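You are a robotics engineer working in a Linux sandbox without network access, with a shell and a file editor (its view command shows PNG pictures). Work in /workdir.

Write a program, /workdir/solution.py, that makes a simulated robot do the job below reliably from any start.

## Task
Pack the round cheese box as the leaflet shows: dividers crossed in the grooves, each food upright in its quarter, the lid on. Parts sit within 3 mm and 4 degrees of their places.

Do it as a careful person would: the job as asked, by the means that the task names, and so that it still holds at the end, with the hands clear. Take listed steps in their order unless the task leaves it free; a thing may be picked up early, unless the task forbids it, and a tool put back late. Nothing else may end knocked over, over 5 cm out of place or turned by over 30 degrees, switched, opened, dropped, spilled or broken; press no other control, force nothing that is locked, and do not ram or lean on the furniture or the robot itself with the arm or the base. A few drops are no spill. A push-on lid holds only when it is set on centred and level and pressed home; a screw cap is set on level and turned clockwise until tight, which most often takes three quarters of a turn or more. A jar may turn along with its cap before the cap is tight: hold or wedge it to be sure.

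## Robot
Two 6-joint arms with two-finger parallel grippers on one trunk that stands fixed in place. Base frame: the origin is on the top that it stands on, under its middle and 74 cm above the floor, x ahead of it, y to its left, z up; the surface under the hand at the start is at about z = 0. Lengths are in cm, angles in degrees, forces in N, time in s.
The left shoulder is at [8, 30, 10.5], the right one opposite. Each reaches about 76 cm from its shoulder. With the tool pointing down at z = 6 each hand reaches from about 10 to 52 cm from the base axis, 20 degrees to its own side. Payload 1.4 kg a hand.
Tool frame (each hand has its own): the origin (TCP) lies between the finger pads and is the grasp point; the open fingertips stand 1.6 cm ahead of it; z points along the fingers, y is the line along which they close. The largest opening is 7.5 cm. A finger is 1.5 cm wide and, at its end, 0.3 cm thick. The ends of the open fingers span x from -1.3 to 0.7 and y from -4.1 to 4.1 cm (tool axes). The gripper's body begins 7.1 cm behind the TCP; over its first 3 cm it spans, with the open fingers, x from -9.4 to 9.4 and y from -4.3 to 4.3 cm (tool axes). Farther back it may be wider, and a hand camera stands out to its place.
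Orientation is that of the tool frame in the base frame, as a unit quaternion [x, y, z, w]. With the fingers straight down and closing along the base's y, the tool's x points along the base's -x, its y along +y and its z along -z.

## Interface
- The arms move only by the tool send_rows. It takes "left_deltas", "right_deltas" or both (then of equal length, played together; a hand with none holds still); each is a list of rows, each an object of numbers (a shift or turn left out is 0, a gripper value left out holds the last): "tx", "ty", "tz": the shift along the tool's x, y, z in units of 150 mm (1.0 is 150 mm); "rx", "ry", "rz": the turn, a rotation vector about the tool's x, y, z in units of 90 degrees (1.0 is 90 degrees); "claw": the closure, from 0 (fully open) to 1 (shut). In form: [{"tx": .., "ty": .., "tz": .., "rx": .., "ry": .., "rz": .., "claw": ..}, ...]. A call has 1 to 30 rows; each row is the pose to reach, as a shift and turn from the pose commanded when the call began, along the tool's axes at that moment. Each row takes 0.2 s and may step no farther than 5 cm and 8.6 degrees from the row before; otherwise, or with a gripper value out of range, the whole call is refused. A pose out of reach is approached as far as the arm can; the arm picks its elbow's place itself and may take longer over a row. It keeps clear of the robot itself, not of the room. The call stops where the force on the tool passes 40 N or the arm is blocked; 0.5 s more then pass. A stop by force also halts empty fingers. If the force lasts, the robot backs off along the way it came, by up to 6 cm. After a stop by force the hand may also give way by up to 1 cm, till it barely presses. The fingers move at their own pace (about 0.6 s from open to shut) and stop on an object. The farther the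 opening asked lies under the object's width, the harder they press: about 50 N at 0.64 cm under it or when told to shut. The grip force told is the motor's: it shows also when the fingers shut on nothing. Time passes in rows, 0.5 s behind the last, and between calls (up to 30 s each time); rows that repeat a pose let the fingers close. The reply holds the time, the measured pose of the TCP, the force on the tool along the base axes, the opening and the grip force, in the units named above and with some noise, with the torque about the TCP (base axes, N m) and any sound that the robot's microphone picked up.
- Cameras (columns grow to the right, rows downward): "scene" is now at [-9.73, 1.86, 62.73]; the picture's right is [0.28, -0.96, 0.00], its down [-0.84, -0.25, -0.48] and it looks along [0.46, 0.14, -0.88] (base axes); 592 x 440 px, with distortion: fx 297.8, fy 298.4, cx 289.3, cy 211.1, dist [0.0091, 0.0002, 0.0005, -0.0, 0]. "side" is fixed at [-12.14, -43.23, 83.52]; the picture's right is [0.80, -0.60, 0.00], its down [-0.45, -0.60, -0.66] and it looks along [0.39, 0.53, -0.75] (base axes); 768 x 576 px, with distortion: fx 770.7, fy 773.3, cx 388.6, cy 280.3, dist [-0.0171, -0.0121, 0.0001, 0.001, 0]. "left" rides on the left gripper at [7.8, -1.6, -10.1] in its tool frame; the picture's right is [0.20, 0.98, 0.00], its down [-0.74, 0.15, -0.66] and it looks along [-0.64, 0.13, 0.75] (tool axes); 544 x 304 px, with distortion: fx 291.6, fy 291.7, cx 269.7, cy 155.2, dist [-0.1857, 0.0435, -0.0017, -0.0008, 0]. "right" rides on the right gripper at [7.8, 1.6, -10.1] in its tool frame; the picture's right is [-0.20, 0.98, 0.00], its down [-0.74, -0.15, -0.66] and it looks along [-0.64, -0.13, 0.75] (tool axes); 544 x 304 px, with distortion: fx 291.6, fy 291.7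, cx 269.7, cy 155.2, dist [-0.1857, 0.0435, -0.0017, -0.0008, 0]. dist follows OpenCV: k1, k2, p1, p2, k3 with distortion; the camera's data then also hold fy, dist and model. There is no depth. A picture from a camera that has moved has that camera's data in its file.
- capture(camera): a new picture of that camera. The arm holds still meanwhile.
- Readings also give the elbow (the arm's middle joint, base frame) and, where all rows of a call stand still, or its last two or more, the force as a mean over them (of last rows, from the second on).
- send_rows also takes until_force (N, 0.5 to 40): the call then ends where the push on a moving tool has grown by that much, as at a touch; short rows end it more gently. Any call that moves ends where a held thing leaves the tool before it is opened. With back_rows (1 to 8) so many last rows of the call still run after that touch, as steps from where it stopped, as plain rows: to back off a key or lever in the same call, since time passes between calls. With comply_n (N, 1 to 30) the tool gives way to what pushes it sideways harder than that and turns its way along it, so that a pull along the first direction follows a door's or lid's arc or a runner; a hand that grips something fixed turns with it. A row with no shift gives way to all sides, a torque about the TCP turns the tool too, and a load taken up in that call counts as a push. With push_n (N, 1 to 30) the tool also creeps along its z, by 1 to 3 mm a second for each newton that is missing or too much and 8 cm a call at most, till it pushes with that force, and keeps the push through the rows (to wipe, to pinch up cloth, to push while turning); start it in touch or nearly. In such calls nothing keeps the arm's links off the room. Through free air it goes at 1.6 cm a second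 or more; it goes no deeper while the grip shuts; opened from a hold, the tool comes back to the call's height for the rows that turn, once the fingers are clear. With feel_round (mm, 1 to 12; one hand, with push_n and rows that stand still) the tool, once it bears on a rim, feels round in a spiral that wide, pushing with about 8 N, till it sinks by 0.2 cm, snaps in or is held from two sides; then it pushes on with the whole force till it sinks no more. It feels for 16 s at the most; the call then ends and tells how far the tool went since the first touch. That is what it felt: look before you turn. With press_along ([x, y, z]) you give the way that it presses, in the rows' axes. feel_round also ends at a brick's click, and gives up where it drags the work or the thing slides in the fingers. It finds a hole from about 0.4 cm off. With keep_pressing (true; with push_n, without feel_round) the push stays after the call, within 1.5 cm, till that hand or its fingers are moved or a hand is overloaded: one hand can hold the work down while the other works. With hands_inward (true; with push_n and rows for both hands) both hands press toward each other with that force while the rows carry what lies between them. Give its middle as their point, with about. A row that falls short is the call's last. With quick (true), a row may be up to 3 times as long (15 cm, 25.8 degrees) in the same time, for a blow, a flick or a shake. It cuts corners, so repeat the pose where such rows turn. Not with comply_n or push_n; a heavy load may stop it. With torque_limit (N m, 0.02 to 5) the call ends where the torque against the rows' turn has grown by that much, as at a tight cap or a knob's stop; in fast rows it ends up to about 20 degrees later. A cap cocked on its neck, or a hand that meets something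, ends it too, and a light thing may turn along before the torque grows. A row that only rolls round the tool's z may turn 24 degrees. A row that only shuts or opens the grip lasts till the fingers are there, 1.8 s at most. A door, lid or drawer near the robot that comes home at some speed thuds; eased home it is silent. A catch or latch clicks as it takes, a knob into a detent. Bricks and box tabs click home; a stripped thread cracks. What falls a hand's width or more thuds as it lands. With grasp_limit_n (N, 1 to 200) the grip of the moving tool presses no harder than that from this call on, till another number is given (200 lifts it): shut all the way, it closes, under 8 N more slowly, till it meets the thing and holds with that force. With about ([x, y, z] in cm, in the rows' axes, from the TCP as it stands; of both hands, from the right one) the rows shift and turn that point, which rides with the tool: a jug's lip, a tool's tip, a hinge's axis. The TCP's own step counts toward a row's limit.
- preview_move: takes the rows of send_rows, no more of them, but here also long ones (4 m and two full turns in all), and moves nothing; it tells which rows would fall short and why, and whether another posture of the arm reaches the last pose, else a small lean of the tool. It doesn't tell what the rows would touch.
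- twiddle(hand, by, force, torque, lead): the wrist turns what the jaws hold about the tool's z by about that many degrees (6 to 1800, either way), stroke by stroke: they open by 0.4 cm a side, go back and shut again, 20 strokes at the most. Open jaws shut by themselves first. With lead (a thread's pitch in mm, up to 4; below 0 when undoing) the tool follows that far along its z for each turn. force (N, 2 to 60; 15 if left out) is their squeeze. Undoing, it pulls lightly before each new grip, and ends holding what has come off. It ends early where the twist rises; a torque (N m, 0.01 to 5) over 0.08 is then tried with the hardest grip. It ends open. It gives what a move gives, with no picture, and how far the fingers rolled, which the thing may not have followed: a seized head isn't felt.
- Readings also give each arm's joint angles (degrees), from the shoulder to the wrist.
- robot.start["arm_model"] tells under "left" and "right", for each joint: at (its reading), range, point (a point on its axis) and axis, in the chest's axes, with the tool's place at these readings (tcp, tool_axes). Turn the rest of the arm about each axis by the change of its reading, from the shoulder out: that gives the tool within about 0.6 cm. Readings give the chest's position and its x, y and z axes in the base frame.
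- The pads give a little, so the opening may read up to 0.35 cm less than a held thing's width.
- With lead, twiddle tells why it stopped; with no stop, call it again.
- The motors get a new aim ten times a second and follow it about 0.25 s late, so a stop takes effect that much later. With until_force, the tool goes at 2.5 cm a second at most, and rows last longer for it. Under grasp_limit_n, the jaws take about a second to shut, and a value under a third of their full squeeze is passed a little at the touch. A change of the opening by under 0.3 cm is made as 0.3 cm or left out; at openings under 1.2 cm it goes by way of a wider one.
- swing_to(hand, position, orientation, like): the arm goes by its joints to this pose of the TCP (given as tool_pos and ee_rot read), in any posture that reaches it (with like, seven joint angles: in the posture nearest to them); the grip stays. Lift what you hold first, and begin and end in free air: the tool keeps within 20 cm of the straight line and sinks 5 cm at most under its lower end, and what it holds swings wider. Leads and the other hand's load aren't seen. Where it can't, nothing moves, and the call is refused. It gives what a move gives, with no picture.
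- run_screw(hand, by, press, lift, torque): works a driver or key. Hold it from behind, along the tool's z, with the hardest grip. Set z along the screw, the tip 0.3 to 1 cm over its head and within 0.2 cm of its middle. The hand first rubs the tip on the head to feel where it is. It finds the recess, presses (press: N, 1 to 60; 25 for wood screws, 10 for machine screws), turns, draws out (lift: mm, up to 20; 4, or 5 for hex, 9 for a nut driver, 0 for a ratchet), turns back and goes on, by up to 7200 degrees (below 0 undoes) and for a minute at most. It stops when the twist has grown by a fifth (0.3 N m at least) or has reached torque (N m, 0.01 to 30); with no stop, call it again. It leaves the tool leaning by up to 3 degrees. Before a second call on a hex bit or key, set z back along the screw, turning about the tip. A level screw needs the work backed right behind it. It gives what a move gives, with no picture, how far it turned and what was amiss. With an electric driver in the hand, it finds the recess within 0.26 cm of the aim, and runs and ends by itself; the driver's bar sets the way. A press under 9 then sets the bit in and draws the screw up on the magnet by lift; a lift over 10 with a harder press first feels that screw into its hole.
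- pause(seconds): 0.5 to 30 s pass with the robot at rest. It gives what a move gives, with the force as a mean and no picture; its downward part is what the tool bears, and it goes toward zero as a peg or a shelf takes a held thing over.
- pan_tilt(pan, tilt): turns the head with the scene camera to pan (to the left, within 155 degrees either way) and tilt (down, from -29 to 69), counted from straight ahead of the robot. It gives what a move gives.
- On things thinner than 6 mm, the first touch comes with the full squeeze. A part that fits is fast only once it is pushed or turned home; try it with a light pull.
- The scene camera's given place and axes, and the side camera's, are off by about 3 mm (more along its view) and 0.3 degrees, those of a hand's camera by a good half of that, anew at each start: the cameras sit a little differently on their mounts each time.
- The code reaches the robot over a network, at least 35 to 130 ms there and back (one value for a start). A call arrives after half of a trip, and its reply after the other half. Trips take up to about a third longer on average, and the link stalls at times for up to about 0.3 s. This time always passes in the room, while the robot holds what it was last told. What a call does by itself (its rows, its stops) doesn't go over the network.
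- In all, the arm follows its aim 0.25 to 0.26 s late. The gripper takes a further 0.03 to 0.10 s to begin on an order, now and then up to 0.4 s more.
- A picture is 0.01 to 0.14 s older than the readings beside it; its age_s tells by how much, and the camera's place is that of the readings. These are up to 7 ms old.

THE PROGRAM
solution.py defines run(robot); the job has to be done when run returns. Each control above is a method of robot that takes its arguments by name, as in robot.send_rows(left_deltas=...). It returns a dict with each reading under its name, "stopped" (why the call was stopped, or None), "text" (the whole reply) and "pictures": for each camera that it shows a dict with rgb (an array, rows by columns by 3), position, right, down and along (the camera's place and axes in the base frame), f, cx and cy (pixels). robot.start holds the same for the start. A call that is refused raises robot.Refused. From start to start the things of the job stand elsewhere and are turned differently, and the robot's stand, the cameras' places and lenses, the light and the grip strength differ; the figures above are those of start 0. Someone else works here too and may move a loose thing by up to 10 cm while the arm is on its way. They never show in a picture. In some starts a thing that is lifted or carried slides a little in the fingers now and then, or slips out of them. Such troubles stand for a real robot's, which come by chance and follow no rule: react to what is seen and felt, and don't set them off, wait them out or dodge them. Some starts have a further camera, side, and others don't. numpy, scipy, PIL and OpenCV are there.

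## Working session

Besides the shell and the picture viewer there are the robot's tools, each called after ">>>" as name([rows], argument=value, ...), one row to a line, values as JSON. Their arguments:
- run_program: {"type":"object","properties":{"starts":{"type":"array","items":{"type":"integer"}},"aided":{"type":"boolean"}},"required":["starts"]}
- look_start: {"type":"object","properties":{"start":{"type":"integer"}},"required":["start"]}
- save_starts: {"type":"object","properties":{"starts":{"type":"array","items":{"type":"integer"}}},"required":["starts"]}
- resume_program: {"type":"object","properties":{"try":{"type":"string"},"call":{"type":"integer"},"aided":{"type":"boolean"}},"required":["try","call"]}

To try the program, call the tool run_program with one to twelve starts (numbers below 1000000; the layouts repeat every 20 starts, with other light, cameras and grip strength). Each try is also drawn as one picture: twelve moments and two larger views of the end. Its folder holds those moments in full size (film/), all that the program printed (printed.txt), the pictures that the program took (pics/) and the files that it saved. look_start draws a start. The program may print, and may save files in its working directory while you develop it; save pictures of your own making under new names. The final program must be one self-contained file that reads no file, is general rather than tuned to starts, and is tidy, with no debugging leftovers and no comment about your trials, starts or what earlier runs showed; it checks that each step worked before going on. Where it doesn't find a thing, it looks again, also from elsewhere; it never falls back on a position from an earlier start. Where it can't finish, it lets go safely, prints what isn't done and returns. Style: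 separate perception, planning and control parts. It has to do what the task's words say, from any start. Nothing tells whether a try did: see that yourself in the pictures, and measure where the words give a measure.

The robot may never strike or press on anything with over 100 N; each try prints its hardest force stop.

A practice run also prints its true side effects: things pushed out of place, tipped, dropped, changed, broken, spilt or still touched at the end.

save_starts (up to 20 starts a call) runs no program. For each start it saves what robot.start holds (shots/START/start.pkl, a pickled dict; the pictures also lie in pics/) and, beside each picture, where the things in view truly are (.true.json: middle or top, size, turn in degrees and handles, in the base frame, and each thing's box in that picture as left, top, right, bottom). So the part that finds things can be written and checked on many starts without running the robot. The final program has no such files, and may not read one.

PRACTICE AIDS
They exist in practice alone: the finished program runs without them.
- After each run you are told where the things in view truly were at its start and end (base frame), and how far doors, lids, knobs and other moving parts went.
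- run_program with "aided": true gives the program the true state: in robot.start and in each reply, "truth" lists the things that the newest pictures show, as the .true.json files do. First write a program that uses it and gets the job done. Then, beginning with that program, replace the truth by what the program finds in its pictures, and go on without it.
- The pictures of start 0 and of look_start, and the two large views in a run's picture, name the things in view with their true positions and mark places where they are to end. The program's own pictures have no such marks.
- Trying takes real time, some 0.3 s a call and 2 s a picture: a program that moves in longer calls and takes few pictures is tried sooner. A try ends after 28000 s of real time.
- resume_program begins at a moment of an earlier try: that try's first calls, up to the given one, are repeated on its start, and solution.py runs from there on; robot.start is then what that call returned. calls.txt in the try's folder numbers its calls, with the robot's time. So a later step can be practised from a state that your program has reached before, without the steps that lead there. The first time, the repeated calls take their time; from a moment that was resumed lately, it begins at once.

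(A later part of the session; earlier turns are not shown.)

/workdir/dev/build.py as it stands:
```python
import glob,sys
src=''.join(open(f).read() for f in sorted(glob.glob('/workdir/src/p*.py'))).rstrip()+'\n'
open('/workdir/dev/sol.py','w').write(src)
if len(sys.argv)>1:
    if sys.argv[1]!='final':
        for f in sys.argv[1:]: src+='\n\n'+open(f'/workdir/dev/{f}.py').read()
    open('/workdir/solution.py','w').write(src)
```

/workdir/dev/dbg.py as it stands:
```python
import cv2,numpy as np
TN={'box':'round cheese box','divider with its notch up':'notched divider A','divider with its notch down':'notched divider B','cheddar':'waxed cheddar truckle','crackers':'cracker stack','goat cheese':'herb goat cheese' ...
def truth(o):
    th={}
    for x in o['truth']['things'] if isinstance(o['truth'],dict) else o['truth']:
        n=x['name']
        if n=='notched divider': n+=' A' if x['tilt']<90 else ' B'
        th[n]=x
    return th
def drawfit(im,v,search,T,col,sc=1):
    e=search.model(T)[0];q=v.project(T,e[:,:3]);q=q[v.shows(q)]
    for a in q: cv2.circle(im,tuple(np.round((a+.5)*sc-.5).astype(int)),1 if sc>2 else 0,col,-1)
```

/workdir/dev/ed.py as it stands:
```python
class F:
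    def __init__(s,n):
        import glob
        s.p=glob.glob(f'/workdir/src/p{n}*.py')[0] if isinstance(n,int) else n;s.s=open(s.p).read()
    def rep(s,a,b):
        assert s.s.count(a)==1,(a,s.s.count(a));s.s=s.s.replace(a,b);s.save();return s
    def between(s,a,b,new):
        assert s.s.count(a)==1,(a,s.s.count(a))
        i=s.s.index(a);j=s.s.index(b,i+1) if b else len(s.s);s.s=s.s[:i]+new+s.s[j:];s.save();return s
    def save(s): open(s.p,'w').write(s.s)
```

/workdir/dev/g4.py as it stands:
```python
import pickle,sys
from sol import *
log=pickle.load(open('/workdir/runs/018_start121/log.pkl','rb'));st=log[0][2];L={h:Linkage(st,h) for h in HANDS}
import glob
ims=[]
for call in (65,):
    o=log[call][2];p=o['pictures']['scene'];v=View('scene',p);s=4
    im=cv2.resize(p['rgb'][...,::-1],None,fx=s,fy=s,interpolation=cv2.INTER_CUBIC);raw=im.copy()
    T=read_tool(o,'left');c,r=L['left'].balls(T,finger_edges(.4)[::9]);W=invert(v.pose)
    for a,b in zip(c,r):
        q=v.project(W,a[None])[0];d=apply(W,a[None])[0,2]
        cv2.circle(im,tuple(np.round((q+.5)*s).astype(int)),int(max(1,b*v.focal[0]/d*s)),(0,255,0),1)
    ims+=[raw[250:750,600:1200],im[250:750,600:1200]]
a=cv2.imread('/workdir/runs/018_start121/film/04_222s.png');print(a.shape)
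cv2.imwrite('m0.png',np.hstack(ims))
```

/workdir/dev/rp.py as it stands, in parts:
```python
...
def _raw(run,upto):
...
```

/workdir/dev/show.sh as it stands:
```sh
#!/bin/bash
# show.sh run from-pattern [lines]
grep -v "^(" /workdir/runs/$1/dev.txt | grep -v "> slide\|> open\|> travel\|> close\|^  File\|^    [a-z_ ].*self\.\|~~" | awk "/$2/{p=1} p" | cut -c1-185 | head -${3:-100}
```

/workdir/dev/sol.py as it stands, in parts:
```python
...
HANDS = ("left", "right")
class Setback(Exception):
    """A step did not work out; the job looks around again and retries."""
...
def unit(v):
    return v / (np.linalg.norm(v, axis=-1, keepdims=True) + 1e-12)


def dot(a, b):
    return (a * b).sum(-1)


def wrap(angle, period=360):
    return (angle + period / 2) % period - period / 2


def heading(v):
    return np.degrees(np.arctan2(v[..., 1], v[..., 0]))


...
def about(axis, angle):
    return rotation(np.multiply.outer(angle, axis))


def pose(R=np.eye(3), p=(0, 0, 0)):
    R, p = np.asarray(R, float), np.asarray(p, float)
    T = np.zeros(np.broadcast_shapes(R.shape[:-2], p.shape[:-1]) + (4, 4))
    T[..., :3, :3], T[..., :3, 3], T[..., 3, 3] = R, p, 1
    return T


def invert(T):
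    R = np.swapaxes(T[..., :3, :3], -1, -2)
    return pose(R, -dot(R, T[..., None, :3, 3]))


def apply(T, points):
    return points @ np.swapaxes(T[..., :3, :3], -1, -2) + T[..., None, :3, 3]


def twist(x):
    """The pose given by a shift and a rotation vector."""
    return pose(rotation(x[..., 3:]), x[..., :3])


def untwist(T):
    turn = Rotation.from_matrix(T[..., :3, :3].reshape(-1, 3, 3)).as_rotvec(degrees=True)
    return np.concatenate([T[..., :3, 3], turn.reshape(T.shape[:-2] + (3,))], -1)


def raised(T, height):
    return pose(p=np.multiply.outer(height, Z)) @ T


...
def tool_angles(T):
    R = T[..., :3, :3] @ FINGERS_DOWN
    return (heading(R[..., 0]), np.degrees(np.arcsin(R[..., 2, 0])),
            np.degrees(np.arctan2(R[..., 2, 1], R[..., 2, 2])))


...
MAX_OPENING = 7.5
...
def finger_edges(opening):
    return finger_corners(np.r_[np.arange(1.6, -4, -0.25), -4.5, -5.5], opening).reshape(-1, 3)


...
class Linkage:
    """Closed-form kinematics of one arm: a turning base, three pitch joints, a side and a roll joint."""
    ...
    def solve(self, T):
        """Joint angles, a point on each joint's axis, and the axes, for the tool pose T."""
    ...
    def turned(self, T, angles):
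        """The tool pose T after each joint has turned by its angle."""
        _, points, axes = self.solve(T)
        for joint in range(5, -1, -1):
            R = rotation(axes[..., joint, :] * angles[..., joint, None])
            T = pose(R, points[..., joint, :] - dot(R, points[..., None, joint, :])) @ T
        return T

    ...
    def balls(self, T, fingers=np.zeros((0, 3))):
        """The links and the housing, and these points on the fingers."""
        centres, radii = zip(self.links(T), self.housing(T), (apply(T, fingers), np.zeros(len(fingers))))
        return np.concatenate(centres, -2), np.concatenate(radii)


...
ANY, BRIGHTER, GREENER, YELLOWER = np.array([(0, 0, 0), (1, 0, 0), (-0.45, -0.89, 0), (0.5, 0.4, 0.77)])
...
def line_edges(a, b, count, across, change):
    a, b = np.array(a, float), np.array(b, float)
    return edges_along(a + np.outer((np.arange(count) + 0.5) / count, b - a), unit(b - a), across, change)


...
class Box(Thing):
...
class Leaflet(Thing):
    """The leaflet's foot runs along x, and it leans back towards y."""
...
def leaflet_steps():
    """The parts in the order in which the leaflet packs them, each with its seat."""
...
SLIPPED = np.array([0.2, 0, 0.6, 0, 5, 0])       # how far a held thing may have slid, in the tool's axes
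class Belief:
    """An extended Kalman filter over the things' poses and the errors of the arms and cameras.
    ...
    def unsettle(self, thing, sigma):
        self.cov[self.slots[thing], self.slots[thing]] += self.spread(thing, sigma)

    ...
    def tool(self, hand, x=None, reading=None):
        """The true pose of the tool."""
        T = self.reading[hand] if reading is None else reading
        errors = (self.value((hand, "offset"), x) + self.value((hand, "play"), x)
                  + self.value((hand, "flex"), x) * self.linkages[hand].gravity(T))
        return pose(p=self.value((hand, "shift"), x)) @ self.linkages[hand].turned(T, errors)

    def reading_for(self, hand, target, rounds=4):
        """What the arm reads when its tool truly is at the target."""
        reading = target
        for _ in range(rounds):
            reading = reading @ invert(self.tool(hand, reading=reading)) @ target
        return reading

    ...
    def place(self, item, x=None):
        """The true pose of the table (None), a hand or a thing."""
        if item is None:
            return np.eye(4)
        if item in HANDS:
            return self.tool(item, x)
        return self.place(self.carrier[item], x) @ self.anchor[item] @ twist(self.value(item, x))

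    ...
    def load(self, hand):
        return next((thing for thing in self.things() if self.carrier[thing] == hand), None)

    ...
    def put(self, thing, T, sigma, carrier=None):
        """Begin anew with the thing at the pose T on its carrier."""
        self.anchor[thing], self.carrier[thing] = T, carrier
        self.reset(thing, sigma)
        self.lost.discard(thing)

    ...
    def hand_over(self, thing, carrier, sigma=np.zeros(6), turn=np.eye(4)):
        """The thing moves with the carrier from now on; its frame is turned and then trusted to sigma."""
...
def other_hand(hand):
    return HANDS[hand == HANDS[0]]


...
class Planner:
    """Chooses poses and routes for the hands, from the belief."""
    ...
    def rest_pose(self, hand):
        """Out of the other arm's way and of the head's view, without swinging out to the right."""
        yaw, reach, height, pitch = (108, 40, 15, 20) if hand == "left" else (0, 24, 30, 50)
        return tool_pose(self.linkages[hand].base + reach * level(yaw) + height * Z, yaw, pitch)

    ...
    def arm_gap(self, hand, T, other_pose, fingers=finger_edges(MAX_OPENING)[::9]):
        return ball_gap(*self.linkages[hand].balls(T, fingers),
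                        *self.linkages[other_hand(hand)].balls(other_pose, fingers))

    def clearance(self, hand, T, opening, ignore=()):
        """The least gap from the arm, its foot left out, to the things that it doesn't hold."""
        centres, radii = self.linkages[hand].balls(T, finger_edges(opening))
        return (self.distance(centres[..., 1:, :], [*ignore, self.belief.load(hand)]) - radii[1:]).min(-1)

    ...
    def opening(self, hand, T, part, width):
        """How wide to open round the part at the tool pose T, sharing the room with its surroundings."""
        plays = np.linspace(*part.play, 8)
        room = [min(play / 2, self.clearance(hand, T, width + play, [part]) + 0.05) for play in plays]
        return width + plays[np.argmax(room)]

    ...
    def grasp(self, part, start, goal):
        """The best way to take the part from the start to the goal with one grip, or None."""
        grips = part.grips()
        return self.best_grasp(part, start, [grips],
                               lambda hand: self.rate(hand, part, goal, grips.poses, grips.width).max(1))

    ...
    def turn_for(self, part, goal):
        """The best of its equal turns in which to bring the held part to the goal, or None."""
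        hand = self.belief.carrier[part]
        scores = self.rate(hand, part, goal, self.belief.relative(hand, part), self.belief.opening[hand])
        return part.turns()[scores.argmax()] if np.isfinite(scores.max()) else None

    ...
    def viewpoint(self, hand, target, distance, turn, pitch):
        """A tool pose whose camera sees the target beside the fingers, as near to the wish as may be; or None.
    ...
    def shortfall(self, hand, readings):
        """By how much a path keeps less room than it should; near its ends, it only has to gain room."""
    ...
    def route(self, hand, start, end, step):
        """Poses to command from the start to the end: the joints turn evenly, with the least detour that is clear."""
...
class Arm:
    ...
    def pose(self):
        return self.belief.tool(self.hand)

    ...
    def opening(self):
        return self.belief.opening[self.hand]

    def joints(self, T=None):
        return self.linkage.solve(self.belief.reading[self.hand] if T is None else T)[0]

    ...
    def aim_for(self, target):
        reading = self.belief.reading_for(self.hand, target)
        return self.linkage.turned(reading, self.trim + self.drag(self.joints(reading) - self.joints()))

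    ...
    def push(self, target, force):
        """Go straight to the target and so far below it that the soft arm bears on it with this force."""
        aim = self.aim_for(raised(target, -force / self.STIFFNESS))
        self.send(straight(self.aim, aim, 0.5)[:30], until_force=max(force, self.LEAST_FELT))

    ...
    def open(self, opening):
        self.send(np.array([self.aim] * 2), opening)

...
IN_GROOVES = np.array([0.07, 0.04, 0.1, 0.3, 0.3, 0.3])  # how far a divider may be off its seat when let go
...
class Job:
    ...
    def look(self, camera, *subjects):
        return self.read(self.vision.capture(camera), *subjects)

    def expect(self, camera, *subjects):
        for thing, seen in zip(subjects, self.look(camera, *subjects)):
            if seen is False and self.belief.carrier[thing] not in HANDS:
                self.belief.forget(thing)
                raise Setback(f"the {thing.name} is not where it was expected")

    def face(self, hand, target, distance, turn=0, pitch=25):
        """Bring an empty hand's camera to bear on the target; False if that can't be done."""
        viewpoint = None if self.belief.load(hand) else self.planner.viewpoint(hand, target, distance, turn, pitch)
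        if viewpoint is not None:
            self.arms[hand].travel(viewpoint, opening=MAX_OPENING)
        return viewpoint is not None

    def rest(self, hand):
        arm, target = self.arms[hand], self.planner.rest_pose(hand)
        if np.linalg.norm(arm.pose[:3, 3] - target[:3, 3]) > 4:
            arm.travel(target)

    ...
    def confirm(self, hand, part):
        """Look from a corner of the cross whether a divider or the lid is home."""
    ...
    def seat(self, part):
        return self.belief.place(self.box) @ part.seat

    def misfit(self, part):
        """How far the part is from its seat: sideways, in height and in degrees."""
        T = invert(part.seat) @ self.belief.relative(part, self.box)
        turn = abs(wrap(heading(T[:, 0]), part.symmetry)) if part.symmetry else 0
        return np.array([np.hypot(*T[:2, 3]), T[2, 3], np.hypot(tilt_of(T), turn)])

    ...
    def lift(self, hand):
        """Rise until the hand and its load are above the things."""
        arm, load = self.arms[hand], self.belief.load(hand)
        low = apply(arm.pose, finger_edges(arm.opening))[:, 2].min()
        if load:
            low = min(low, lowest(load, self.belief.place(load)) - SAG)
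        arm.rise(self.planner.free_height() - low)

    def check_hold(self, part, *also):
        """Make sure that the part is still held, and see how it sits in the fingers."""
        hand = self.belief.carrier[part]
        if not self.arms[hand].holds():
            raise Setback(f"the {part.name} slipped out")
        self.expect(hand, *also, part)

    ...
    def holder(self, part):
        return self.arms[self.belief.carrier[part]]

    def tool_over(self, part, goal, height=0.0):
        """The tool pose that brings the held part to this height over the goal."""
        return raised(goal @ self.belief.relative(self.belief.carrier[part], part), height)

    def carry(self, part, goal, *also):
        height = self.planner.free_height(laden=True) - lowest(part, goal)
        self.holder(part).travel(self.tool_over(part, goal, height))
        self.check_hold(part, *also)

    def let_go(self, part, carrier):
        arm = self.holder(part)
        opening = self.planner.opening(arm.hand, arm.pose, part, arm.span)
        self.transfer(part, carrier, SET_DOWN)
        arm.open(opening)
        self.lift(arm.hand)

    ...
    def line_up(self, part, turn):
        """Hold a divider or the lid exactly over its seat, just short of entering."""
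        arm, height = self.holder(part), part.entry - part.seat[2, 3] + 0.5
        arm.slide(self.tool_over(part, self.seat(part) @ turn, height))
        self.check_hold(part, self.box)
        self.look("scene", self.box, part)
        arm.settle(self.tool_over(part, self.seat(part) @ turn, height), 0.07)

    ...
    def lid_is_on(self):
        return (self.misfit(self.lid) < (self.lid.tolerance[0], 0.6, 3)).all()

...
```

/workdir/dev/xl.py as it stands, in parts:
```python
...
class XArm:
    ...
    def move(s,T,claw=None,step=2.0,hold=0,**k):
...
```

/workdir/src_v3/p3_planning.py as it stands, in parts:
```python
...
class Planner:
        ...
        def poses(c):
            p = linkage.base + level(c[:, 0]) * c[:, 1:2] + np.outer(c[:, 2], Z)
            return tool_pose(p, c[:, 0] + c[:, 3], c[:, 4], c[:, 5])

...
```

View /workdir/dev/m0.png

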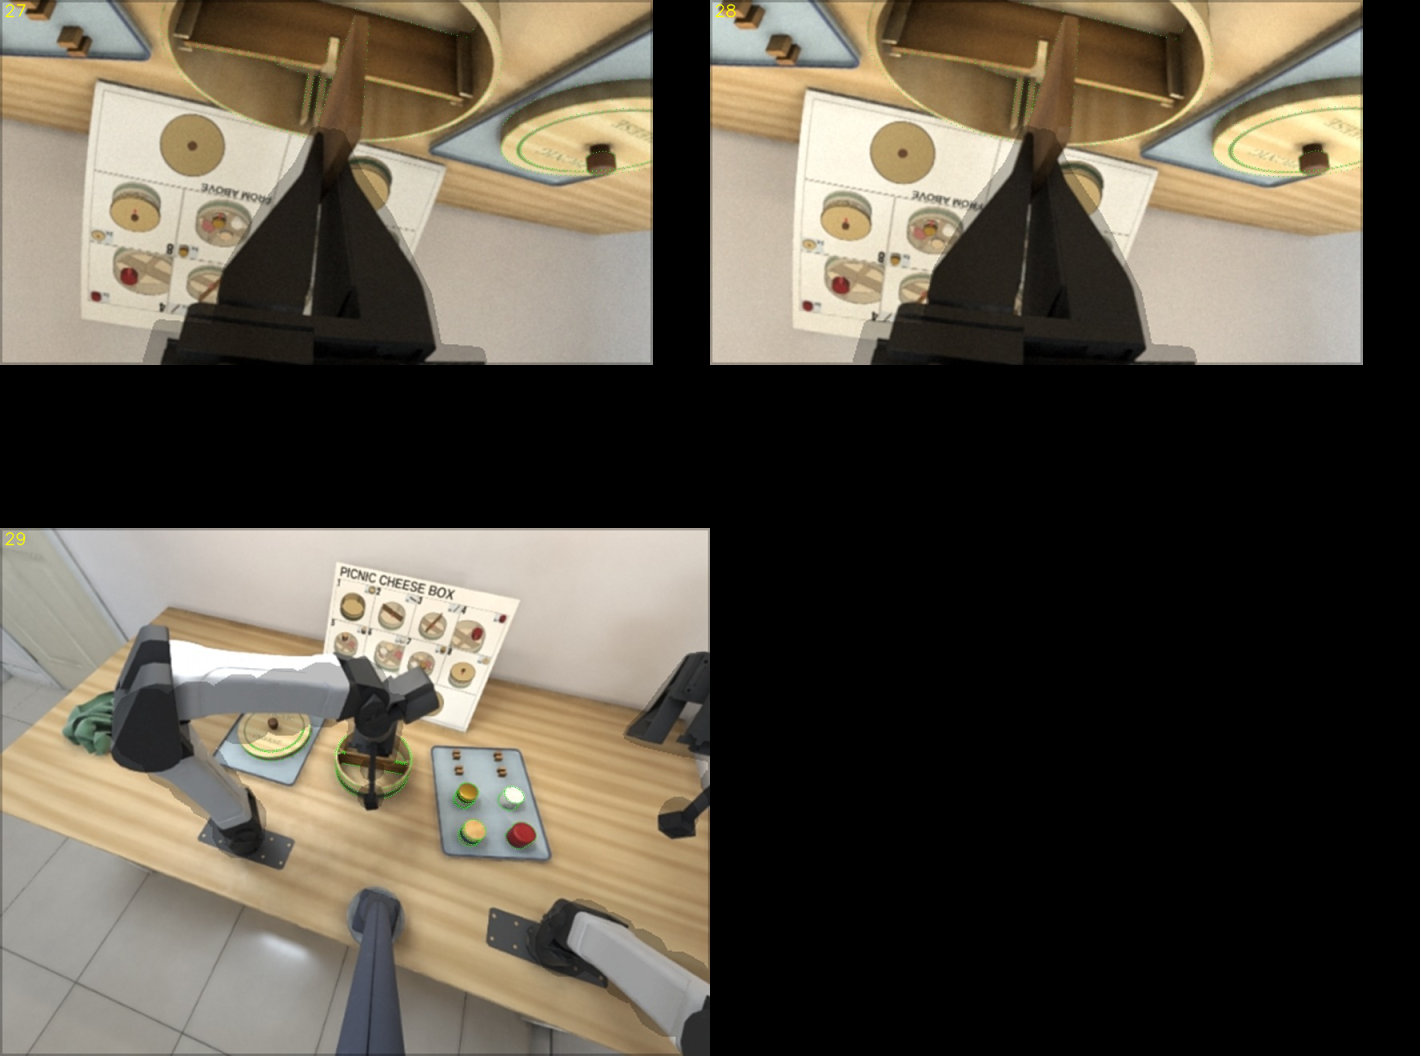

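View /workdir/runs/018_start121/film/10_595s.png

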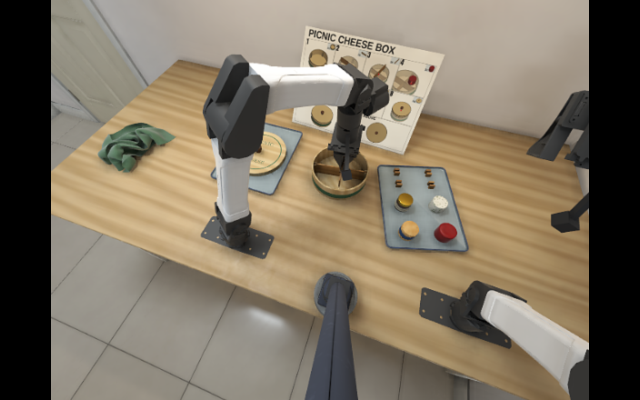

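```bash
cd /workdir/dev; cat > g3.py <<'E'
import pickle,numpy as np
from sol import *
np.set_printoptions(precision=1,suppress=True,linewidth=200)
rows,L=pickle.load(open('/tmp/gaps.pkl','rb'));f=finger_edges(7.5)[::9]
for k in (-9,-7,-5,5,7,9):
    out=[];non=[]
    for run,i,hit,g,T,w,txt in rows:
        B={}
        for h in HANDS:
            c,r=L[h].balls(T[h],finger_edges(w[h])[::9]);_,p,ax=L[h].solve(T[h])
            B[h]=np.vstack([c,p[4]+k*ax[4]]),np.r_[r,3.5]
        G=np.linalg.norm(B['left'][0][:,None]-B['right'][0][None],axis=-1)-B['left'][1][:,None]-B['right'][1]
        (out if hit else non).append(min(G[-1].min(),G[:,-1].min()))
    print(k,np.array(out),'non',np.sort(non)[:12])
E
python g3.py; sed -i "s/T=read_tool(o,'left')/T=read_tool(log[call-2][2],'left')/" g4.py; python g4.py
```

```text
-9 [12.  13.1 13.1 13.6 14.  16.2 16.1 15.9 16.2 15.9 15.8 16.  16.2 16.  11.5] non [3.  3.  3.  3.  3.1 3.1 3.1 3.1 3.1 3.4 4.  4. ]
-7 [10.2 13.3 13.3 12.3 12.5 14.3 14.2 14.  14.3 14.1 13.9 14.1 14.3 14.1  9.9] non [2.9 2.9 2.9 2.9 3.  3.  3.  3.1 3.1 3.5 3.5 3.5]
-5 [ 8.6 11.8 11.8 10.4 10.6 12.4 12.3 12.1 12.4 12.2 12.  12.2 12.5 12.2  8.3] non [3.4 3.4 3.4 3.4 3.5 3.5 3.5 3.6 3.6 3.6 3.6 3.8]
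5 [0.9 2.5 2.5 1.9 1.9 2.9 3.  3.  3.2 3.  3.3 3.1 3.3 3.5 1.8] non [0.8 0.8 0.8 0.8 0.8 0.8 0.9 0.9 0.9 0.9 1.  1. ]
7 [-0.6  1.   1.   0.4  0.2  0.9  1.1  1.   1.3  1.1  1.3  1.2  1.3  1.7  0.3] non [-0.7 -0.6 -0.6 -0.6 -0.6 -0.5 -0.5 -0.5 -0.5 -0.4 -0.1  0.1]
9 [-1.5  0.  -0.  -0.8 -1.2 -1.  -0.9 -0.9 -0.7 -0.9 -0.6 -0.8 -0.6 -0.1 -0.9] non [-1.4 -1.3 -1.3 -1.3 -1.2 -1.2 -1.2 -1.2 -1.1 -1.1 -1.1 -1.1]
(400, 640, 3)
```

View /workdir/dev/m0.png

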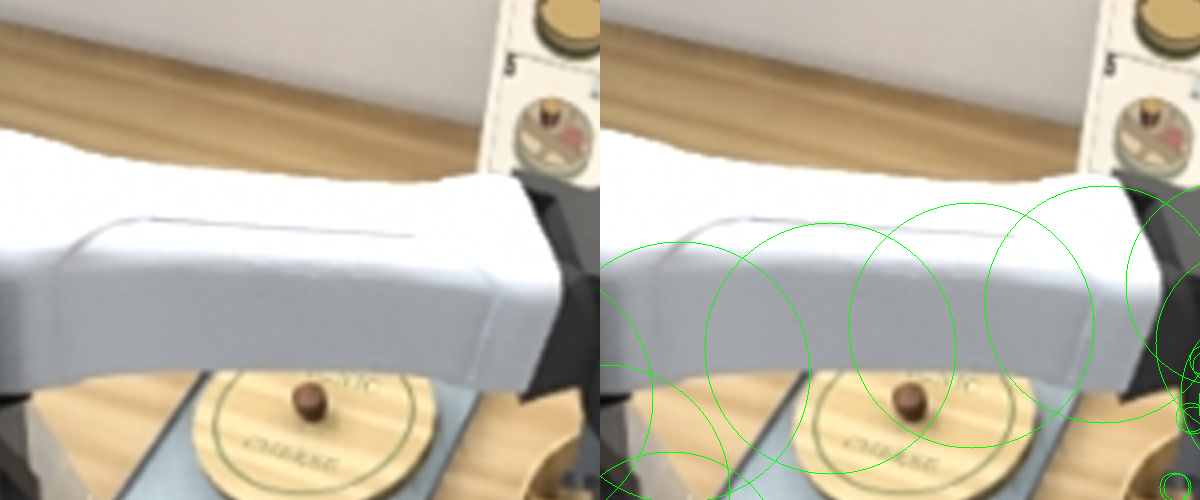

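```bash
cd /workdir/dev; ./show.sh 018_start121 "#214 " 130 | tail -n +22 | grep -v "obs box\|2 rows"
```

```text
    PIC 77 scene #222
      obs B out of view
    > settle [31.39 8.67 8.85]y5.8 p34.1 r0.4 0.07
      settled [0.63 -0.69 -0.07] [1.5 -1.8 -1.3]
    #230 t393 l 7 rows   rd [32.87 8.37 7.97]y1.6 p37.9 r4.5 F [-2 -0 5] w 0.35 36.8  
   PIC 78 left #231
     obs B ok n28 q0.82 cnan off [0.33 0.01 0.51] [-0.2 -6.4 0.1] est [0.74 0.69 6.63] tilt2.7 yaw89.8 err [0.01 -0.33 -0.97] tilt161
    #232 t395 l 7 rows   rd [33.29 7.91 12.08]y2.9 p39.5 r2.4 F [-0 1 -1] w 0.35 37.3  
   > watch B
     #233 t401 r 25 rows  0.0 rd [35.98 -5.52 19.53]y92.6 p40.5 r3.2 F [-1 0 -0] w 7.49 0.1  
    PIC 79 right #234
      obs lid FAIL n77 q0.26 c0.41 off [-0.00 0.00 -0.01] [0.0 0.0 -0.0] est [-27.92 3.55 2.39] tilt0.3 err [0.06 0.05 -0.01] tilt0
      obs B ok n82 q0.96 c0.82 off [0.97 0.15 0.88] [-0.2 -16.4 -0.0] est [1.23 1.43 11.79] tilt20.0 yaw90.8 err [-0.05 -0.02 -0.11] tilt159
     #235 t408 r 25 rows   rd [30.28 -30.04 29.88]y-5.0 p49.7 r4.2 F [1 0 2] w 7.49 0.1  
   > line_up B [0.00 0.00 0.00]y180.0 p0.0 r180.0
     #236 t410 l 9 rows   rd [32.62 8.39 9.05]y3.1 p21.0 r3.3 F [-1 1 -0] w 0.35 37.4  
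    PIC 80 left #237
      obs B ok n35 q0.97 cnan off [-0.04 0.08 -0.11] [0.1 1.0 -0.2] est [0.73 0.56 7.65] tilt2.7 yaw90.6 err [-0.05 -0.04 -0.05] tilt177
    PIC 81 scene #238
      obs B out of view
    > settle [31.40 8.67 9.12]y6.1 p18.0 r0.5 0.07
      settled [0.66 -0.59 0.06] [1.8 -1.8 -0.7]
    #246 t420 l 7 rows   rd [32.74 8.37 8.32]y2.9 p21.7 r2.9 F [-4 3 5] w 0.35 37.1  
   PIC 82 left #247
     obs B ok n35 q0.97 cnan off [0.05 0.07 -0.04] [0.0 -0.7 -0.2] est [0.76 0.71 6.96] tilt3.4 yaw90.1 err [-0.05 -0.10 -0.24] tilt175
    #248 t423 l 7 rows   rd [33.04 7.95 12.30]y3.7 p23.3 r1.0 F [0 1 -2] w 0.35 37.5  
   > watch B
     #249 t428 r 23 rows  0.0 rd [33.97 -6.02 18.38]y82.7 p45.4 r3.9 F [-2 -1 0] w 7.49 0.0  
    PIC 83 right #250
      obs B ok n91 q0.89 c0.79 off [0.15 0.06 0.11] [0.0 -2.1 -0.0] est [1.22 1.07 11.24] tilt7.4 yaw90.5 err [-0.02 0.02 -0.06] tilt172
     #251 t434 r 23 rows   rd [30.44 -30.07 29.82]y-5.6 p49.4 r4.7 F [1 1 0] w 7.49 0.1  
   > line_up B [0.00 0.00 0.00]y180.0 p0.0 r180.0
     #252 t436 l 5 rows   rd [32.35 8.60 9.01]y2.6 p18.5 r3.8 F [-0 -1 1] w 0.35 36.7  
    PIC 84 left #253
      obs B ok n35 q0.89 cnan off [-0.14 0.07 -0.14] [0.1 1.4 -0.2] est [0.48 0.30 7.59] tilt2.0 yaw90.1 err [-0.05 0.07 -0.01] tilt178
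    PIC 85 scene #254
      obs B out of view
    > settle [31.47 8.67 9.17]y6.2 p15.8 r0.5 0.07
      settled [0.51 -0.47 0.02] [1.7 -1.5 -0.5]
    #262 t446 l 7 rows   rd [32.79 8.28 8.35]y2.7 p19.3 r3.1 F [1 -1 5] w 0.35 37.0  
   PIC 86 left #263
     obs B ok n36 q0.94 cnan off [0.06 0.06 -0.02] [-0.0 -1.0 -0.3] est [0.84 0.73 6.97] tilt3.2 yaw90.0 err [-0.06 -0.06 -0.23] tilt175
    #264 t449 l 7 rows   rd [33.19 7.85 12.25]y3.4 p20.9 r1.4 F [0 0 -2] w 0.35 36.9  
   > watch B
     #265 t454 r 25 rows  0.0 rd [36.49 -5.71 19.62]y93.0 p40.5 r3.0 F [-0 -0 0] w 7.49 0.1  
    PIC 87 right #266
      obs B ok n88 q0.95 c0.79 off [0.15 -0.06 0.14] [0.1 -2.1 -0.1] est [1.35 1.22 11.16] tilt7.0 yaw90.3 err [-0.01 0.09 -0.04] tilt173
     #267 t461 r 25 rows   rd [30.63 -30.10 30.02]y-5.0 p49.6 r4.2 F [1 1 2] w 7.49 0.0  
   SETBACK the divider with its notch down did not go into its grooves
> work
 > withdraw
 > pack B
  PIC 88 left #268
    obs B ok n36 q0.76 cnan off [-0.14 0.05 0.02] [-0.0 0.9 -0.2] est [1.35 1.17 11.17] tilt7.0 yaw90.2 err [-0.01 0.04 -0.03] tilt173
  > place_divider B [0.00 0.00 0.00]y180.0 p0.0 r180.0
   > carry B [34.98 9.12 0.50]y-172.7 p0.0 r180.0 box
     #269 t463 l 4 rows   rd [32.38 8.57 12.27]y2.8 p16.6 r3.1 F [-2 1 -0] w 0.35 37.2  
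    PIC 89 left #270
      obs B ok n36 q0.86 cnan off [-0.08 0.05 -0.01] [-0.0 0.6 -0.2] est [0.55 0.33 10.84] tilt2.7 yaw90.0 err [-0.10 0.01 -0.06] tilt177
   PIC 90 scene #271
   > line_up B [0.00 0.00 0.00]y180.0 p0.0 r180.0
     #272 t466 l 5 rows   rd [32.68 8.42 9.01]y2.8 p16.6 r3.3 F [1 -1 0] w 0.35 36.5  
    PIC 91 left #273
      obs B ok n37 q0.95 cnan off [-0.07 0.05 -0.09] [0.0 1.0 -0.3] est [0.71 0.59 7.60] tilt2.5 yaw90.0 err [-0.07 -0.01 -0.10] tilt177
    PIC 92 scene #274
      obs B out of view
    > settle [31.51 8.67 9.25]y6.3 p13.8 r0.5 0.07
```

```bash
cd /workdir/dev; cat u3.py; cat t5.py; cat st.py; grep "#79\|#93\|#114 " ../runs/018_start121/dev.txt | cut -c150-600
```

```text
import pickle,sys,numpy as np
from sol import *
np.set_printoptions(precision=2,suppress=True,linewidth=200)
for run in sys.argv[1:]:
    log=pickle.load(open(f'/workdir/runs/{run}/log.pkl','rb'));st=log[0][2]
    for h in HANDS:
        L=Linkage(st,h);C=read_tool(st,h);prev=L.solve(C)[0];lags=[];pos=[]
        for n,k,o in log[1:]:
            if n!='send_rows' or h+'_deltas' not in k: continue
            if o['stopped'] or 'out of reach' in o['text'] or 'until_force' in k: 
                if o['stopped']: break
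            r=k[h+'_deltas'][-1];C=C@twist(np.array([r[a] for a in ('tx','ty','tz','rx','ry','rz')])*(15,15,15,90,90,90))
            q=L.solve(read_tool(o,h))[0]
            if 'until_force' not in k: lags.append(L.solve(C)[0]-q-.25*np.tanh((q-prev)/.4));pos.append(C[:3,3]-read_tool(o,h)[:3,3])
            prev=q
        a=np.array(lags);print(run,h,len(a),'mean',a.mean(0),'sd',a.std(0),'p95',np.percentile(abs(a),95,0),'pos',np.mean(pos,0),np.std(pos,0))
from sol import *
import sol,common,time,sys
from dbg import *
np.set_printoptions(precision=1,suppress=True,linewidth=200)
for s in range(20):
    st,th=common.load(s)
    B=Belief(st,{h:Linkage(st,h) for h in HANDS});P=Planner(B)
    box=Box();parts=leaflet_steps();leaf=Leaflet()
    for t in [box,leaf]+parts:
        x=th[TN[t.name]];T=pose(about(Z,x['yaw']),x['centre'][:2]+[x['foot_top_z'][0]])
        if t is leaf: T=T@pose(p=-9.3*Y)
        B.put(t,T,[.1]*6)
    line='';t0=time.time()
    for p in parts:
        goal=B.place(box)@p.seat;g=P.grasp(p,B.place(p),goal)
        if g is None: line+=' | %s NONE'%p.name[:4]
        else:
            pk=B.place(p)@g.turn@g.grip;B.put(p,B.tool(g.hand)@invert(g.grip),[.1]*6);B.hand_over(p,g.hand);B.opening[g.hand]=g.kind.width
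            pl=goal@P.turn_for(p,goal)@g.grip;tip=apply(g.grip,Z[None]*1.6)[0];o=P.opening(g.hand,pl,p,g.kind.width)
            line+=' |%s d%.1f %d p%d c%.2f+%.1f f%.1f'%(g.hand[0].upper(),p.height-tip[2],tool_angles(pl)[0],round(tool_angles(pl)[1]),P.clearance(g.hand,pl,o,[p]),o-g.kind.width,P.freedom(g.hand,pl))
        B.put(p,goal,[.1]*6);B.hand_over(p,box)
    print(s,'|'.join(line.split('|')[3:7]))
print(time.time()-t0,[P.freedom(h,P.rest_pose(h)) for h in HANDS])
import re,glob,sys,collections,numpy as np
D=collections.defaultdict(list)
for f in sorted(sum([glob.glob('/workdir/runs/%s*/dev.txt'%p) for p in sys.argv[1:]],[])):
    cam=None;ctx=''
    for l in open(f):
        m=re.match(r'\s*PIC (\d+) (\w+)',l)
        if m: cam='scene' if m[2]=='scene' else 'hand';pic=m[1]
        m=re.match(r'\s*obs (\w+) (ok|FAIL) n(\d+) q([\d.]+) c([\w.]+)',l)
        if m: D[m[1],cam].append((m[2]=='ok',int(m[3]),float(m[4]),float(m[5]),f.split('/')[3]+':'+pic))
for k in sorted(D):
    a=np.array([x[:4] for x in D[k]]);ok=a[:,0]>0
    print(k,'n',len(a),'fail',(~ok).sum(),'q%',np.percentile(a[ok,2],[1,5,50]).round(2),'c%',np.nanpercentile(a[ok,3],[1,5,50]).round(2),'| colour-only fails',[(x[2],x[3],x[4]) for x in D[k] if not x[0] and x[2]>.55 and x[3]<.3][:3], sum(1 for x in D[k] if not x[0] and x[2]>.55 and x[3]<.3))
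: row 20 (row 20: the arm would meet the other arm; short by 0.6 cm and 2.0 degrees)']
e tool changed by as much as was asked; the commanded pose now lies on the row's line, as far along as the tool got 
the tool changed by as much as was asked; the commanded pose now lies on the row's line, as far along as the tool got 
```

```bash
cd /workdir/dev; python u3.py 018_start120 018_start122 018_start124 018_start127 018_start130 | cut -c1-250; python - <<'E'
import pickle,numpy as np
from sol import *
np.set_printoptions(precision=2,suppress=True,linewidth=200)
# lag of the dead-reckoned command in 121, as the program saw it
import rp
job,log=rp._raw('018_start121',236)
a=job.arms['left'];print(a.trim,a.joints(a.aim)-a.joints(),a.aim[:3,3]-job.belief.reading['left'][:3,3])
print([o['stopped'] for n,k,o in log if n=='send_rows' and o['stopped']][0])
E
```

```text
018_start120 left 80 mean [ 0.07 -0.09  0.12 -0.08 -0.04  0.03] sd [0.15 0.19 0.22 0.22 0.16 0.18] p95 [0.36 0.38 0.43 0.45 0.32 0.36] pos [-0.03  0.04 -0.06] [0.1  0.1  0.19]
018_start120 right 35 mean [-0.05 -0.03 -0.07 -0.09  0.03 -0.07] sd [0.15 0.3  0.22 0.29 0.24 0.22] p95 [0.3  0.63 0.45 0.61 0.42 0.37] pos [0.04 0.04 0.05] [0.07 0.09 0.28]
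018_start122 left 85 mean [-0.01  0.04 -0.1  -0.01 -0.05  0.02] sd [0.16 0.27 0.33 0.35 0.18 0.19] p95 [0.3  0.45 0.6  0.5  0.35 0.41] pos [ 0.01 -0.03 -0.  ] [0.11 0.1  0.23]
018_start122 right 48 mean [-0.02 -0.17  0.04 -0.17  0.02 -0.  ] sd [0.15 0.25 0.32 0.32 0.2  0.18] p95 [0.31 0.59 0.61 0.7  0.33 0.33] pos [0.   0.04 0.1 ] [0.08 0.09 0.26]
018_start124 left 89 mean [ 0.07  0.06 -0.16  0.11 -0.13  0.08] sd [0.18 0.21 0.22 0.21 0.17 0.2 ] p95 [0.38 0.44 0.48 0.42 0.44 0.44] pos [0.01 0.   0.02] [0.1  0.09 0.17]
018_start124 right 63 mean [-0.06  0.02 -0.11 -0.13  0.08  0.  ] sd [0.17 0.29 0.39 0.37 0.25 0.19] p95 [0.31 0.6  0.72 0.86 0.51 0.32] pos [0.05 0.08 0.03] [0.1  0.1  0.31]
018_start127 left 92 mean [-0.02 -0.06  0.13 -0.21  0.02 -0.04] sd [0.14 0.21 0.18 0.21 0.19 0.17] p95 [0.25 0.4  0.4  0.56 0.32 0.36] pos [ 0.    0.   -0.07] [0.09 0.09 0.17]
018_start127 right 8 mean [-0.07  0.05 -0.15  0.11  0.1  -0.06] sd [0.19 0.1  0.34 0.16 0.31 0.15] p95 [0.35 0.18 0.69 0.34 0.57 0.26] pos [-0.03  0.01 -0.01] [0.12 0.17 0.14]
018_start130 left 57 mean [-0.01 -0.02 -0.12  0.04  0.05 -0.12] sd [0.16 0.25 0.31 0.28 0.2  0.18] p95 [0.31 0.43 0.61 0.53 0.36 0.37] pos [ 0.   -0.03  0.03] [0.12 0.1  0.2 ]
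018_start130 right 87 mean [ 0.1  -0.07 -0.13 -0.09 -0.07  0.07] sd [0.21 0.31 0.38 0.29 0.22 0.22] p95 [0.47 0.66 0.76 0.62 0.53 0.39] pos [0.02 0.12 0.1 ] [0.12 0.11 0.25]
[ 0.48  1.5  -1.5   1.5  -1.5   0.41] [ 0.5   1.76 -3.05  5.05 -1.61  0.46] [-0.51  0.4  -0.03]
stopped in row 13 (left hand): the force on the tool changed by as much as was asked; the commanded pose now lies on the row's line, as far along as the tool got
```

```bash
cd /workdir/dev; cat > edit11.py <<'E'
from ed import F
m=F(1)
m.rep('''        points = self.solve(T)[1]
        chain = [(points[..., 0, :] + 6 * Z, 5.5)]''','''        _, points, axes = self.solve(T)
        chain = [(points[..., 0, :] + 6 * Z, 5.5)]''')
m.rep('''        chain.append((points[..., 4, :], 4.0))
''','''        chain += [(points[..., 4, :] + out * axes[..., 4, :], 4.0) for out in (0, 7)]
''')
m.rep('covers the arm up to its wrist."""','covers the arm up to its wrist and the motor beside that."""')
m.rep('''        rows = [line_edges(near + (x, 0, low), near + (x, 0, high), 5, X, ANY) for x in (-0.27, 0.27)]
''','''        rows = [line_edges(near + (x, 0, low), near + (x, 0, high), 5, X, ANY)
                for x in (-0.27, 0.27) if abs(eye[1]) > abs(eye[0])]
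''')
c=F(4)
c.rep('''    LEAST_FELT = 16  # N; the joints' friction hides smaller forces
''','''    LEAST_FELT = 16  # N; the joints' friction hides smaller forces
    MOST_LAG = 1.0   # degrees by which a joint trails its command in free air
''')
c.rep('''            along = unit(aims[-1, :3, 3] - self.aim[:3, 3])
            self.aim = pose(p=along * (dot(reading[:3, 3] - self.aim[:3, 3], along) + 0.3)) @ self.aim
            return False
''','''            move = untwist(invert(self.aim) @ aims[-1])
            progress = dot((invert(self.aim) @ reading)[:3, 3], unit(move[:3])) + 0.3
            self.aim = self.aim @ twist(move * progress / np.linalg.norm(move[:3]))
            return
''')
c.rep('''        self.aim = aims[-1]
        return True
''','''        self.aim = aims[-1]
''')
c.rep('"""Command up to 30 poses. True if the call ran to its end, False if it stopped at a touch."""','"""Command up to 30 poses; any stop but that at an awaited touch is a setback."""')
c.rep('''    def travel(self, target, **options):''','''    def catch_up(self):
        """After a stop the robot's command is only roughly known; in free air the readings tell it again."""
        lag = self.joints(self.aim) - self.joints()
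        self.aim = self.linkage.turned(self.aim, np.clip(lag, -self.MOST_LAG, self.MOST_LAG) - lag)
        self.trim = np.clip(self.trim, -self.MOST_LAG, self.MOST_LAG)

    def travel(self, target, **options):''')
c.rep('''self.aim_for(target), step), **options)

    def slide''','''self.aim_for(target), step), **options)
        self.catch_up()

    def slide''')
c.rep('''            self.slide(raised(self.pose, height))
''','''            self.slide(raised(self.pose, height))
            self.catch_up()
''')
c.between('    def settle(self','    def push(','''    def miss(self, target):
        """How far it is from the target, in one figure; height matters less."""
        shift, turn = self.pose[:3, 3] - target[:3, 3], untwist(invert(self.pose) @ target)[3:]
        return max(np.linalg.norm(shift * (1, 1, 0.4)), np.linalg.norm(turn) / 8)

    def settle(self, target, tolerance):
        """Work the arm against its friction until it is at the target."""
        trim = self.trim
        for _ in range(7):
            if self.miss(target) < tolerance:
                return
            self.slide(target, 1.0)
        self.trim = trim

''')
p=F(3)
p.rep('''        able = ((self.clearance(hand, T, MAX_OPENING) > 1.5)
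                & (self.arm_gap(hand, T, self.belief.tool(other_hand(hand))) > 3.5)
''','''        other_poses = raised(self.belief.tool(other_hand(hand)), np.array([[0], [-4], [-8]]))
        able = ((self.clearance(hand, T, MAX_OPENING) > 1.5) & (self.arm_gap(hand, T, other_poses).min(0) > 3.5)
''')
p.rep('''        turn is the wished heading of the view, counted from that of the target from the arm's base.
''','''        turn is the wished heading of the view, counted from that of the target from the arm's base.
        The other hand is left room to come down.
''')
j=F(5)
j.between('    def line_up(self','    def lid_is_on(','''    def line_up(self, part, turn, *cameras):
        """Hold a divider or the lid exactly over its seat, just short of entering."""
        arm = self.holder(part)

        def target():
            return self.tool_over(part, self.seat(part) @ turn, part.entry - part.seat[2, 3] + 0.5)

        arm.slide(target())
        self.check_hold(part, self.box)
        for camera in ("scene", *cameras):
            self.look(camera, self.box, part)
        arm.settle(target(), 0.07)
        if arm.miss(target()) > 0.35:
            raise Setback(f"the {part.name} could not be lined up")

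    def witness(self, divider):
        """A camera that sees the held divider from the side, as that of the holding hand does not."""
        belief, hand = self.belief, other_hand(self.belief.carrier[divider])
        middle = belief.middle(divider) - 3 * Z
        broadside = heading(belief.place(divider)[:, 1]) - heading(middle - belief.linkages[hand].base)
        return hand if self.face(hand, middle, 28, wrap(broadside, 180), 35) else "scene"

    def enter(self, divider, turn, witness):
        """Lower the divider until its corners are in the grooves; False if it catches."""
        entry = divider.entry - Box.floor
        self.belief.unsettle(divider, SLIPPED)
        self.look(witness, self.box, divider)
        self.line_up(divider, turn, witness)
        self.holder(divider).slide(self.tool_over(divider, self.seat(divider) @ turn, entry - 1), 0.5)
        self.check_hold(divider, self.box)
        self.look(witness, self.box, divider)
        _, height, angle = self.misfit(divider)
        return height < entry - 0.5 and angle < 2.5

    def place_divider(self, divider, turn):
        arm = self.holder(divider)
        self.carry(divider, self.seat(divider) @ turn, self.box)
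        self.expect("scene", self.box)
        witness = self.witness(divider)
        for force in (5, 8, 12):
            if self.enter(divider, turn, witness):
                arm.push(self.tool_over(divider, self.seat(divider) @ turn), force)
                self.look(arm.hand, self.box, divider)
            if self.misfit(divider)[1] < divider.height / 4:
                self.let_go(divider, self.box)
                self.belief.put(divider, divider.seat, IN_GROOVES, self.box)
                self.rest(other_hand(arm.hand))
                self.confirm(arm.hand, divider)
                self.belief.put(divider, divider.seat, IN_GROOVES, self.box)
                return
            self.lift(arm.hand)
        raise Setback(f"the {divider.name} did not go into its grooves")

''')
E
python edit11.py; python build.py; cat > t6.py <<'E'
from sol import *
import sol,common,time,sys
from dbg import *
np.set_printoptions(precision=1,suppress=True,linewidth=200)
for s in range(20):
    st,th=common.load(s)
    B=Belief(st,{h:Linkage(st,h) for h in HANDS});P=Planner(B)
    box=Box();parts=leaflet_steps();leaf=Leaflet()
    for t in [box,leaf]+parts:
        x=th[TN[t.name]];T=pose(about(Z,x['yaw']),x['centre'][:2]+[x['foot_top_z'][0]])
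        if t is leaf: T=T@pose(p=-9.3*Y)
        B.put(t,T,[.1]*6)
    line=''
    for p in parts:
        goal=B.place(box)@p.seat;g=P.grasp(p,B.place(p),goal)
        if g is None: line+=' | %s NONE'%p.name[:4]
        elif isinstance(p,Divider):
            h=g.hand;o=other_hand(h)
            B.put(p,B.tool(h)@invert(g.grip),[.1]*6);B.hand_over(p,h);B.opening[h]=g.kind.width
            pl=raised(goal@P.turn_for(p,goal)@g.grip,8);B.reading[h]=B.reading_for(h,pl);B.reading[o]=P.rest_pose(o)
            m=B.middle(p)-3*Z;br=heading(B.place(p)[:,1])-heading(m-B.linkages[o].base)
            v=P.viewpoint(o,m,28,wrap(br,180),35)
            line+=' | %s y%d'%(h[0],tool_angles(pl)[0])
            if v is None: line+=' NOVIEW'
            else:
                eye=apply(invert(B.place(p)),(v@B.linkages[o].mount)[None,:3,3])[0]
                try: r=P.route(o,B.reading[o],v,3.8);sh='%.1f'%P.shortfall(o,r)
                except Setback: sh='NOROUTE'
                line+=' eye %s sq%.2f route %s'%(eye,abs(unit(eye)[1]),sh)
            for h in HANDS: B.reading[h]=P.rest_pose(h)
        B.put(p,goal,[.1]*6);B.hand_over(p,box)
    print(s,line)
E
python t6.py
```

```text
0  | l y-62 eye [ -2.6 -25.7  10. ] sq0.93 route 0.0 | r y27 eye [-16.9  23.4  11.4] sq0.75 route NOROUTE
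1  | l y-83 eye [  1.7 -24.7  12.3] sq0.89 route 0.0 | l y6 eye [ -3.  -29.7   8.8] sq0.95 route 0.0
2  | r y93 eye [ 5.9 24.1 12.3] sq0.87 route NOROUTE | l y2 eye [ -3.  -28.7  11.4] sq0.93 route 0.0
3  | r y86 eye [ 1.9 25.8 10. ] sq0.93 route NOROUTE | r y-4 NOVIEW
4  | r y83 eye [ 1.6 24.7 12.3] sq0.89 route NOROUTE | l y-7 eye [ -2.5 -26.5   7.8] sq0.96 route 0.0
5  | r y80 eye [-3.  27.6 13.8] sq0.89 route NOROUTE | r y-10 eye [-18.   25.3   3.5] sq0.81 route 0.0
6  | r y90 eye [-2.6 26.5  7.8] sq0.95 route NOROUTE | r y0 eye [-23.1  22.4  12.8] sq0.65 route 0.0
7  | l y79 eye [-22.2  15.9   5.5] sq0.57 route 0.0 | l y-11 eye [ -2.7 -25.7  10.1] sq0.93 route 0.0
8  | r y99 eye [ 6.  24.  12.2] sq0.87 route NOROUTE | r y8 eye [-2.6 27.2  5.4] sq0.98 route 0.0
9  | r y81 eye [ 1.7 24.7 12.2] sq0.89 route NOROUTE | r y-9 NOVIEW
10  | r y111 eye [ 6.6 25.8  7.7] sq0.93 route NOROUTE | r y21 eye [ 2.  26.6  7.7] sq0.96 route 0.0
11  | r y86 eye [ 1.6 24.7 12.3] sq0.89 route NOROUTE | l y-4 eye [ -2.6 -26.5   7.8] sq0.96 route 0.0
12  | l y-85 eye [ 20.9 -21.3   8.8] sq0.69 route 0.0 | l y4 eye [ -2.6 -24.6  12.3] sq0.89 route 0.0
13  | l y-84 eye [ 23.4 -16.9  11.4] sq0.55 route 0.0 | l y5 eye [ -2.7 -27.2   5.4] sq0.98 route 0.0
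14  | r y83 eye [ 1.7 24.7 12.3] sq0.89 route NOROUTE | l y-7 eye [ -2.9 -28.7  11.4] sq0.93 route 0.0
15  | r y80 eye [ 1.7 24.7 12.3] sq0.89 route 0.8 | r y-10 NOVIEW
16  | r y95 eye [ 6.  24.  12.2] sq0.87 route NOROUTE | r y4 eye [-7.4 26.7  3. ] sq0.96 route 0.0
17  | r y92 eye [ 6.  24.  12.3] sq0.87 route NOROUTE | r y1 eye [-7.4 26.7  3.1] sq0.96 route 0.0
18  | l y-101 eye [ 23.4 -16.9  11.4] sq0.55 route 0.0 | l y-11 eye [ -2.6 -25.7  10. ] sq0.93 route 0.0
19  | l y84 eye [-21.6  15.6   7.8] sq0.56 route 0.0 | l y-5 eye [ -2.7 -25.7  10. ] sq0.93 route 0.0
```

```bash
cd /workdir/dev; cat > edit12.py <<'E'
from ed import F
g=F(0)
g.rep('''    """A step did not work out; the job looks around again and retries."""
''','''    """A step did not work out; the job looks around again and retries."""


class NoRoute(Setback):
    """A move was not begun, since something is in the way."""
''')
F(3).rep('raise Setback(f"there is no clear route','raise NoRoute(f"there is no clear route')
j=F(5)
j.rep('''        if viewpoint is not None:
            self.arms[hand].travel(viewpoint, opening=MAX_OPENING)
        return viewpoint is not None
''','''        if viewpoint is not None:
            with suppress(NoRoute):
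                self.arms[hand].travel(viewpoint, opening=MAX_OPENING)
                return True
        return False
''')
j.between('    def witness(self','    def enter(','''    def witness(self, divider):
        """A camera that sees the held divider from the side, as that of the holding hand does not."""
        belief, hand = self.belief, other_hand(self.belief.carrier[divider])
        middle, normal = belief.middle(divider), belief.place(divider)[:3, 1]
        if abs(unit(belief.head[:3, 3] - middle) @ normal) > 0.35 and self.look("scene", divider)[0]:
            return "scene"
        broadside = wrap(heading(normal) - heading(middle - belief.linkages[hand].base), 180)
        return hand if self.face(hand, middle - 3 * Z, 28, broadside, 35) else "scene"

''')
j.rep('''        self.check_hold(part, self.box)
        for camera in ("scene", *cameras):
            self.look(camera, self.box, part)
''','''        self.check_hold(part, self.box)
        self.look(witness, self.box, part)
''')
j.rep('def line_up(self, part, turn, *cameras)','def line_up(self, part, turn, witness="scene")')
j.rep('''            self.check_hold(part)
            turn = planner''','''            self.check_hold(part)
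            if part in self.dividers:
                self.look("scene", part)
            turn = planner''')
E
python edit12.py; python build.py harness
```

```text
(no output)
```

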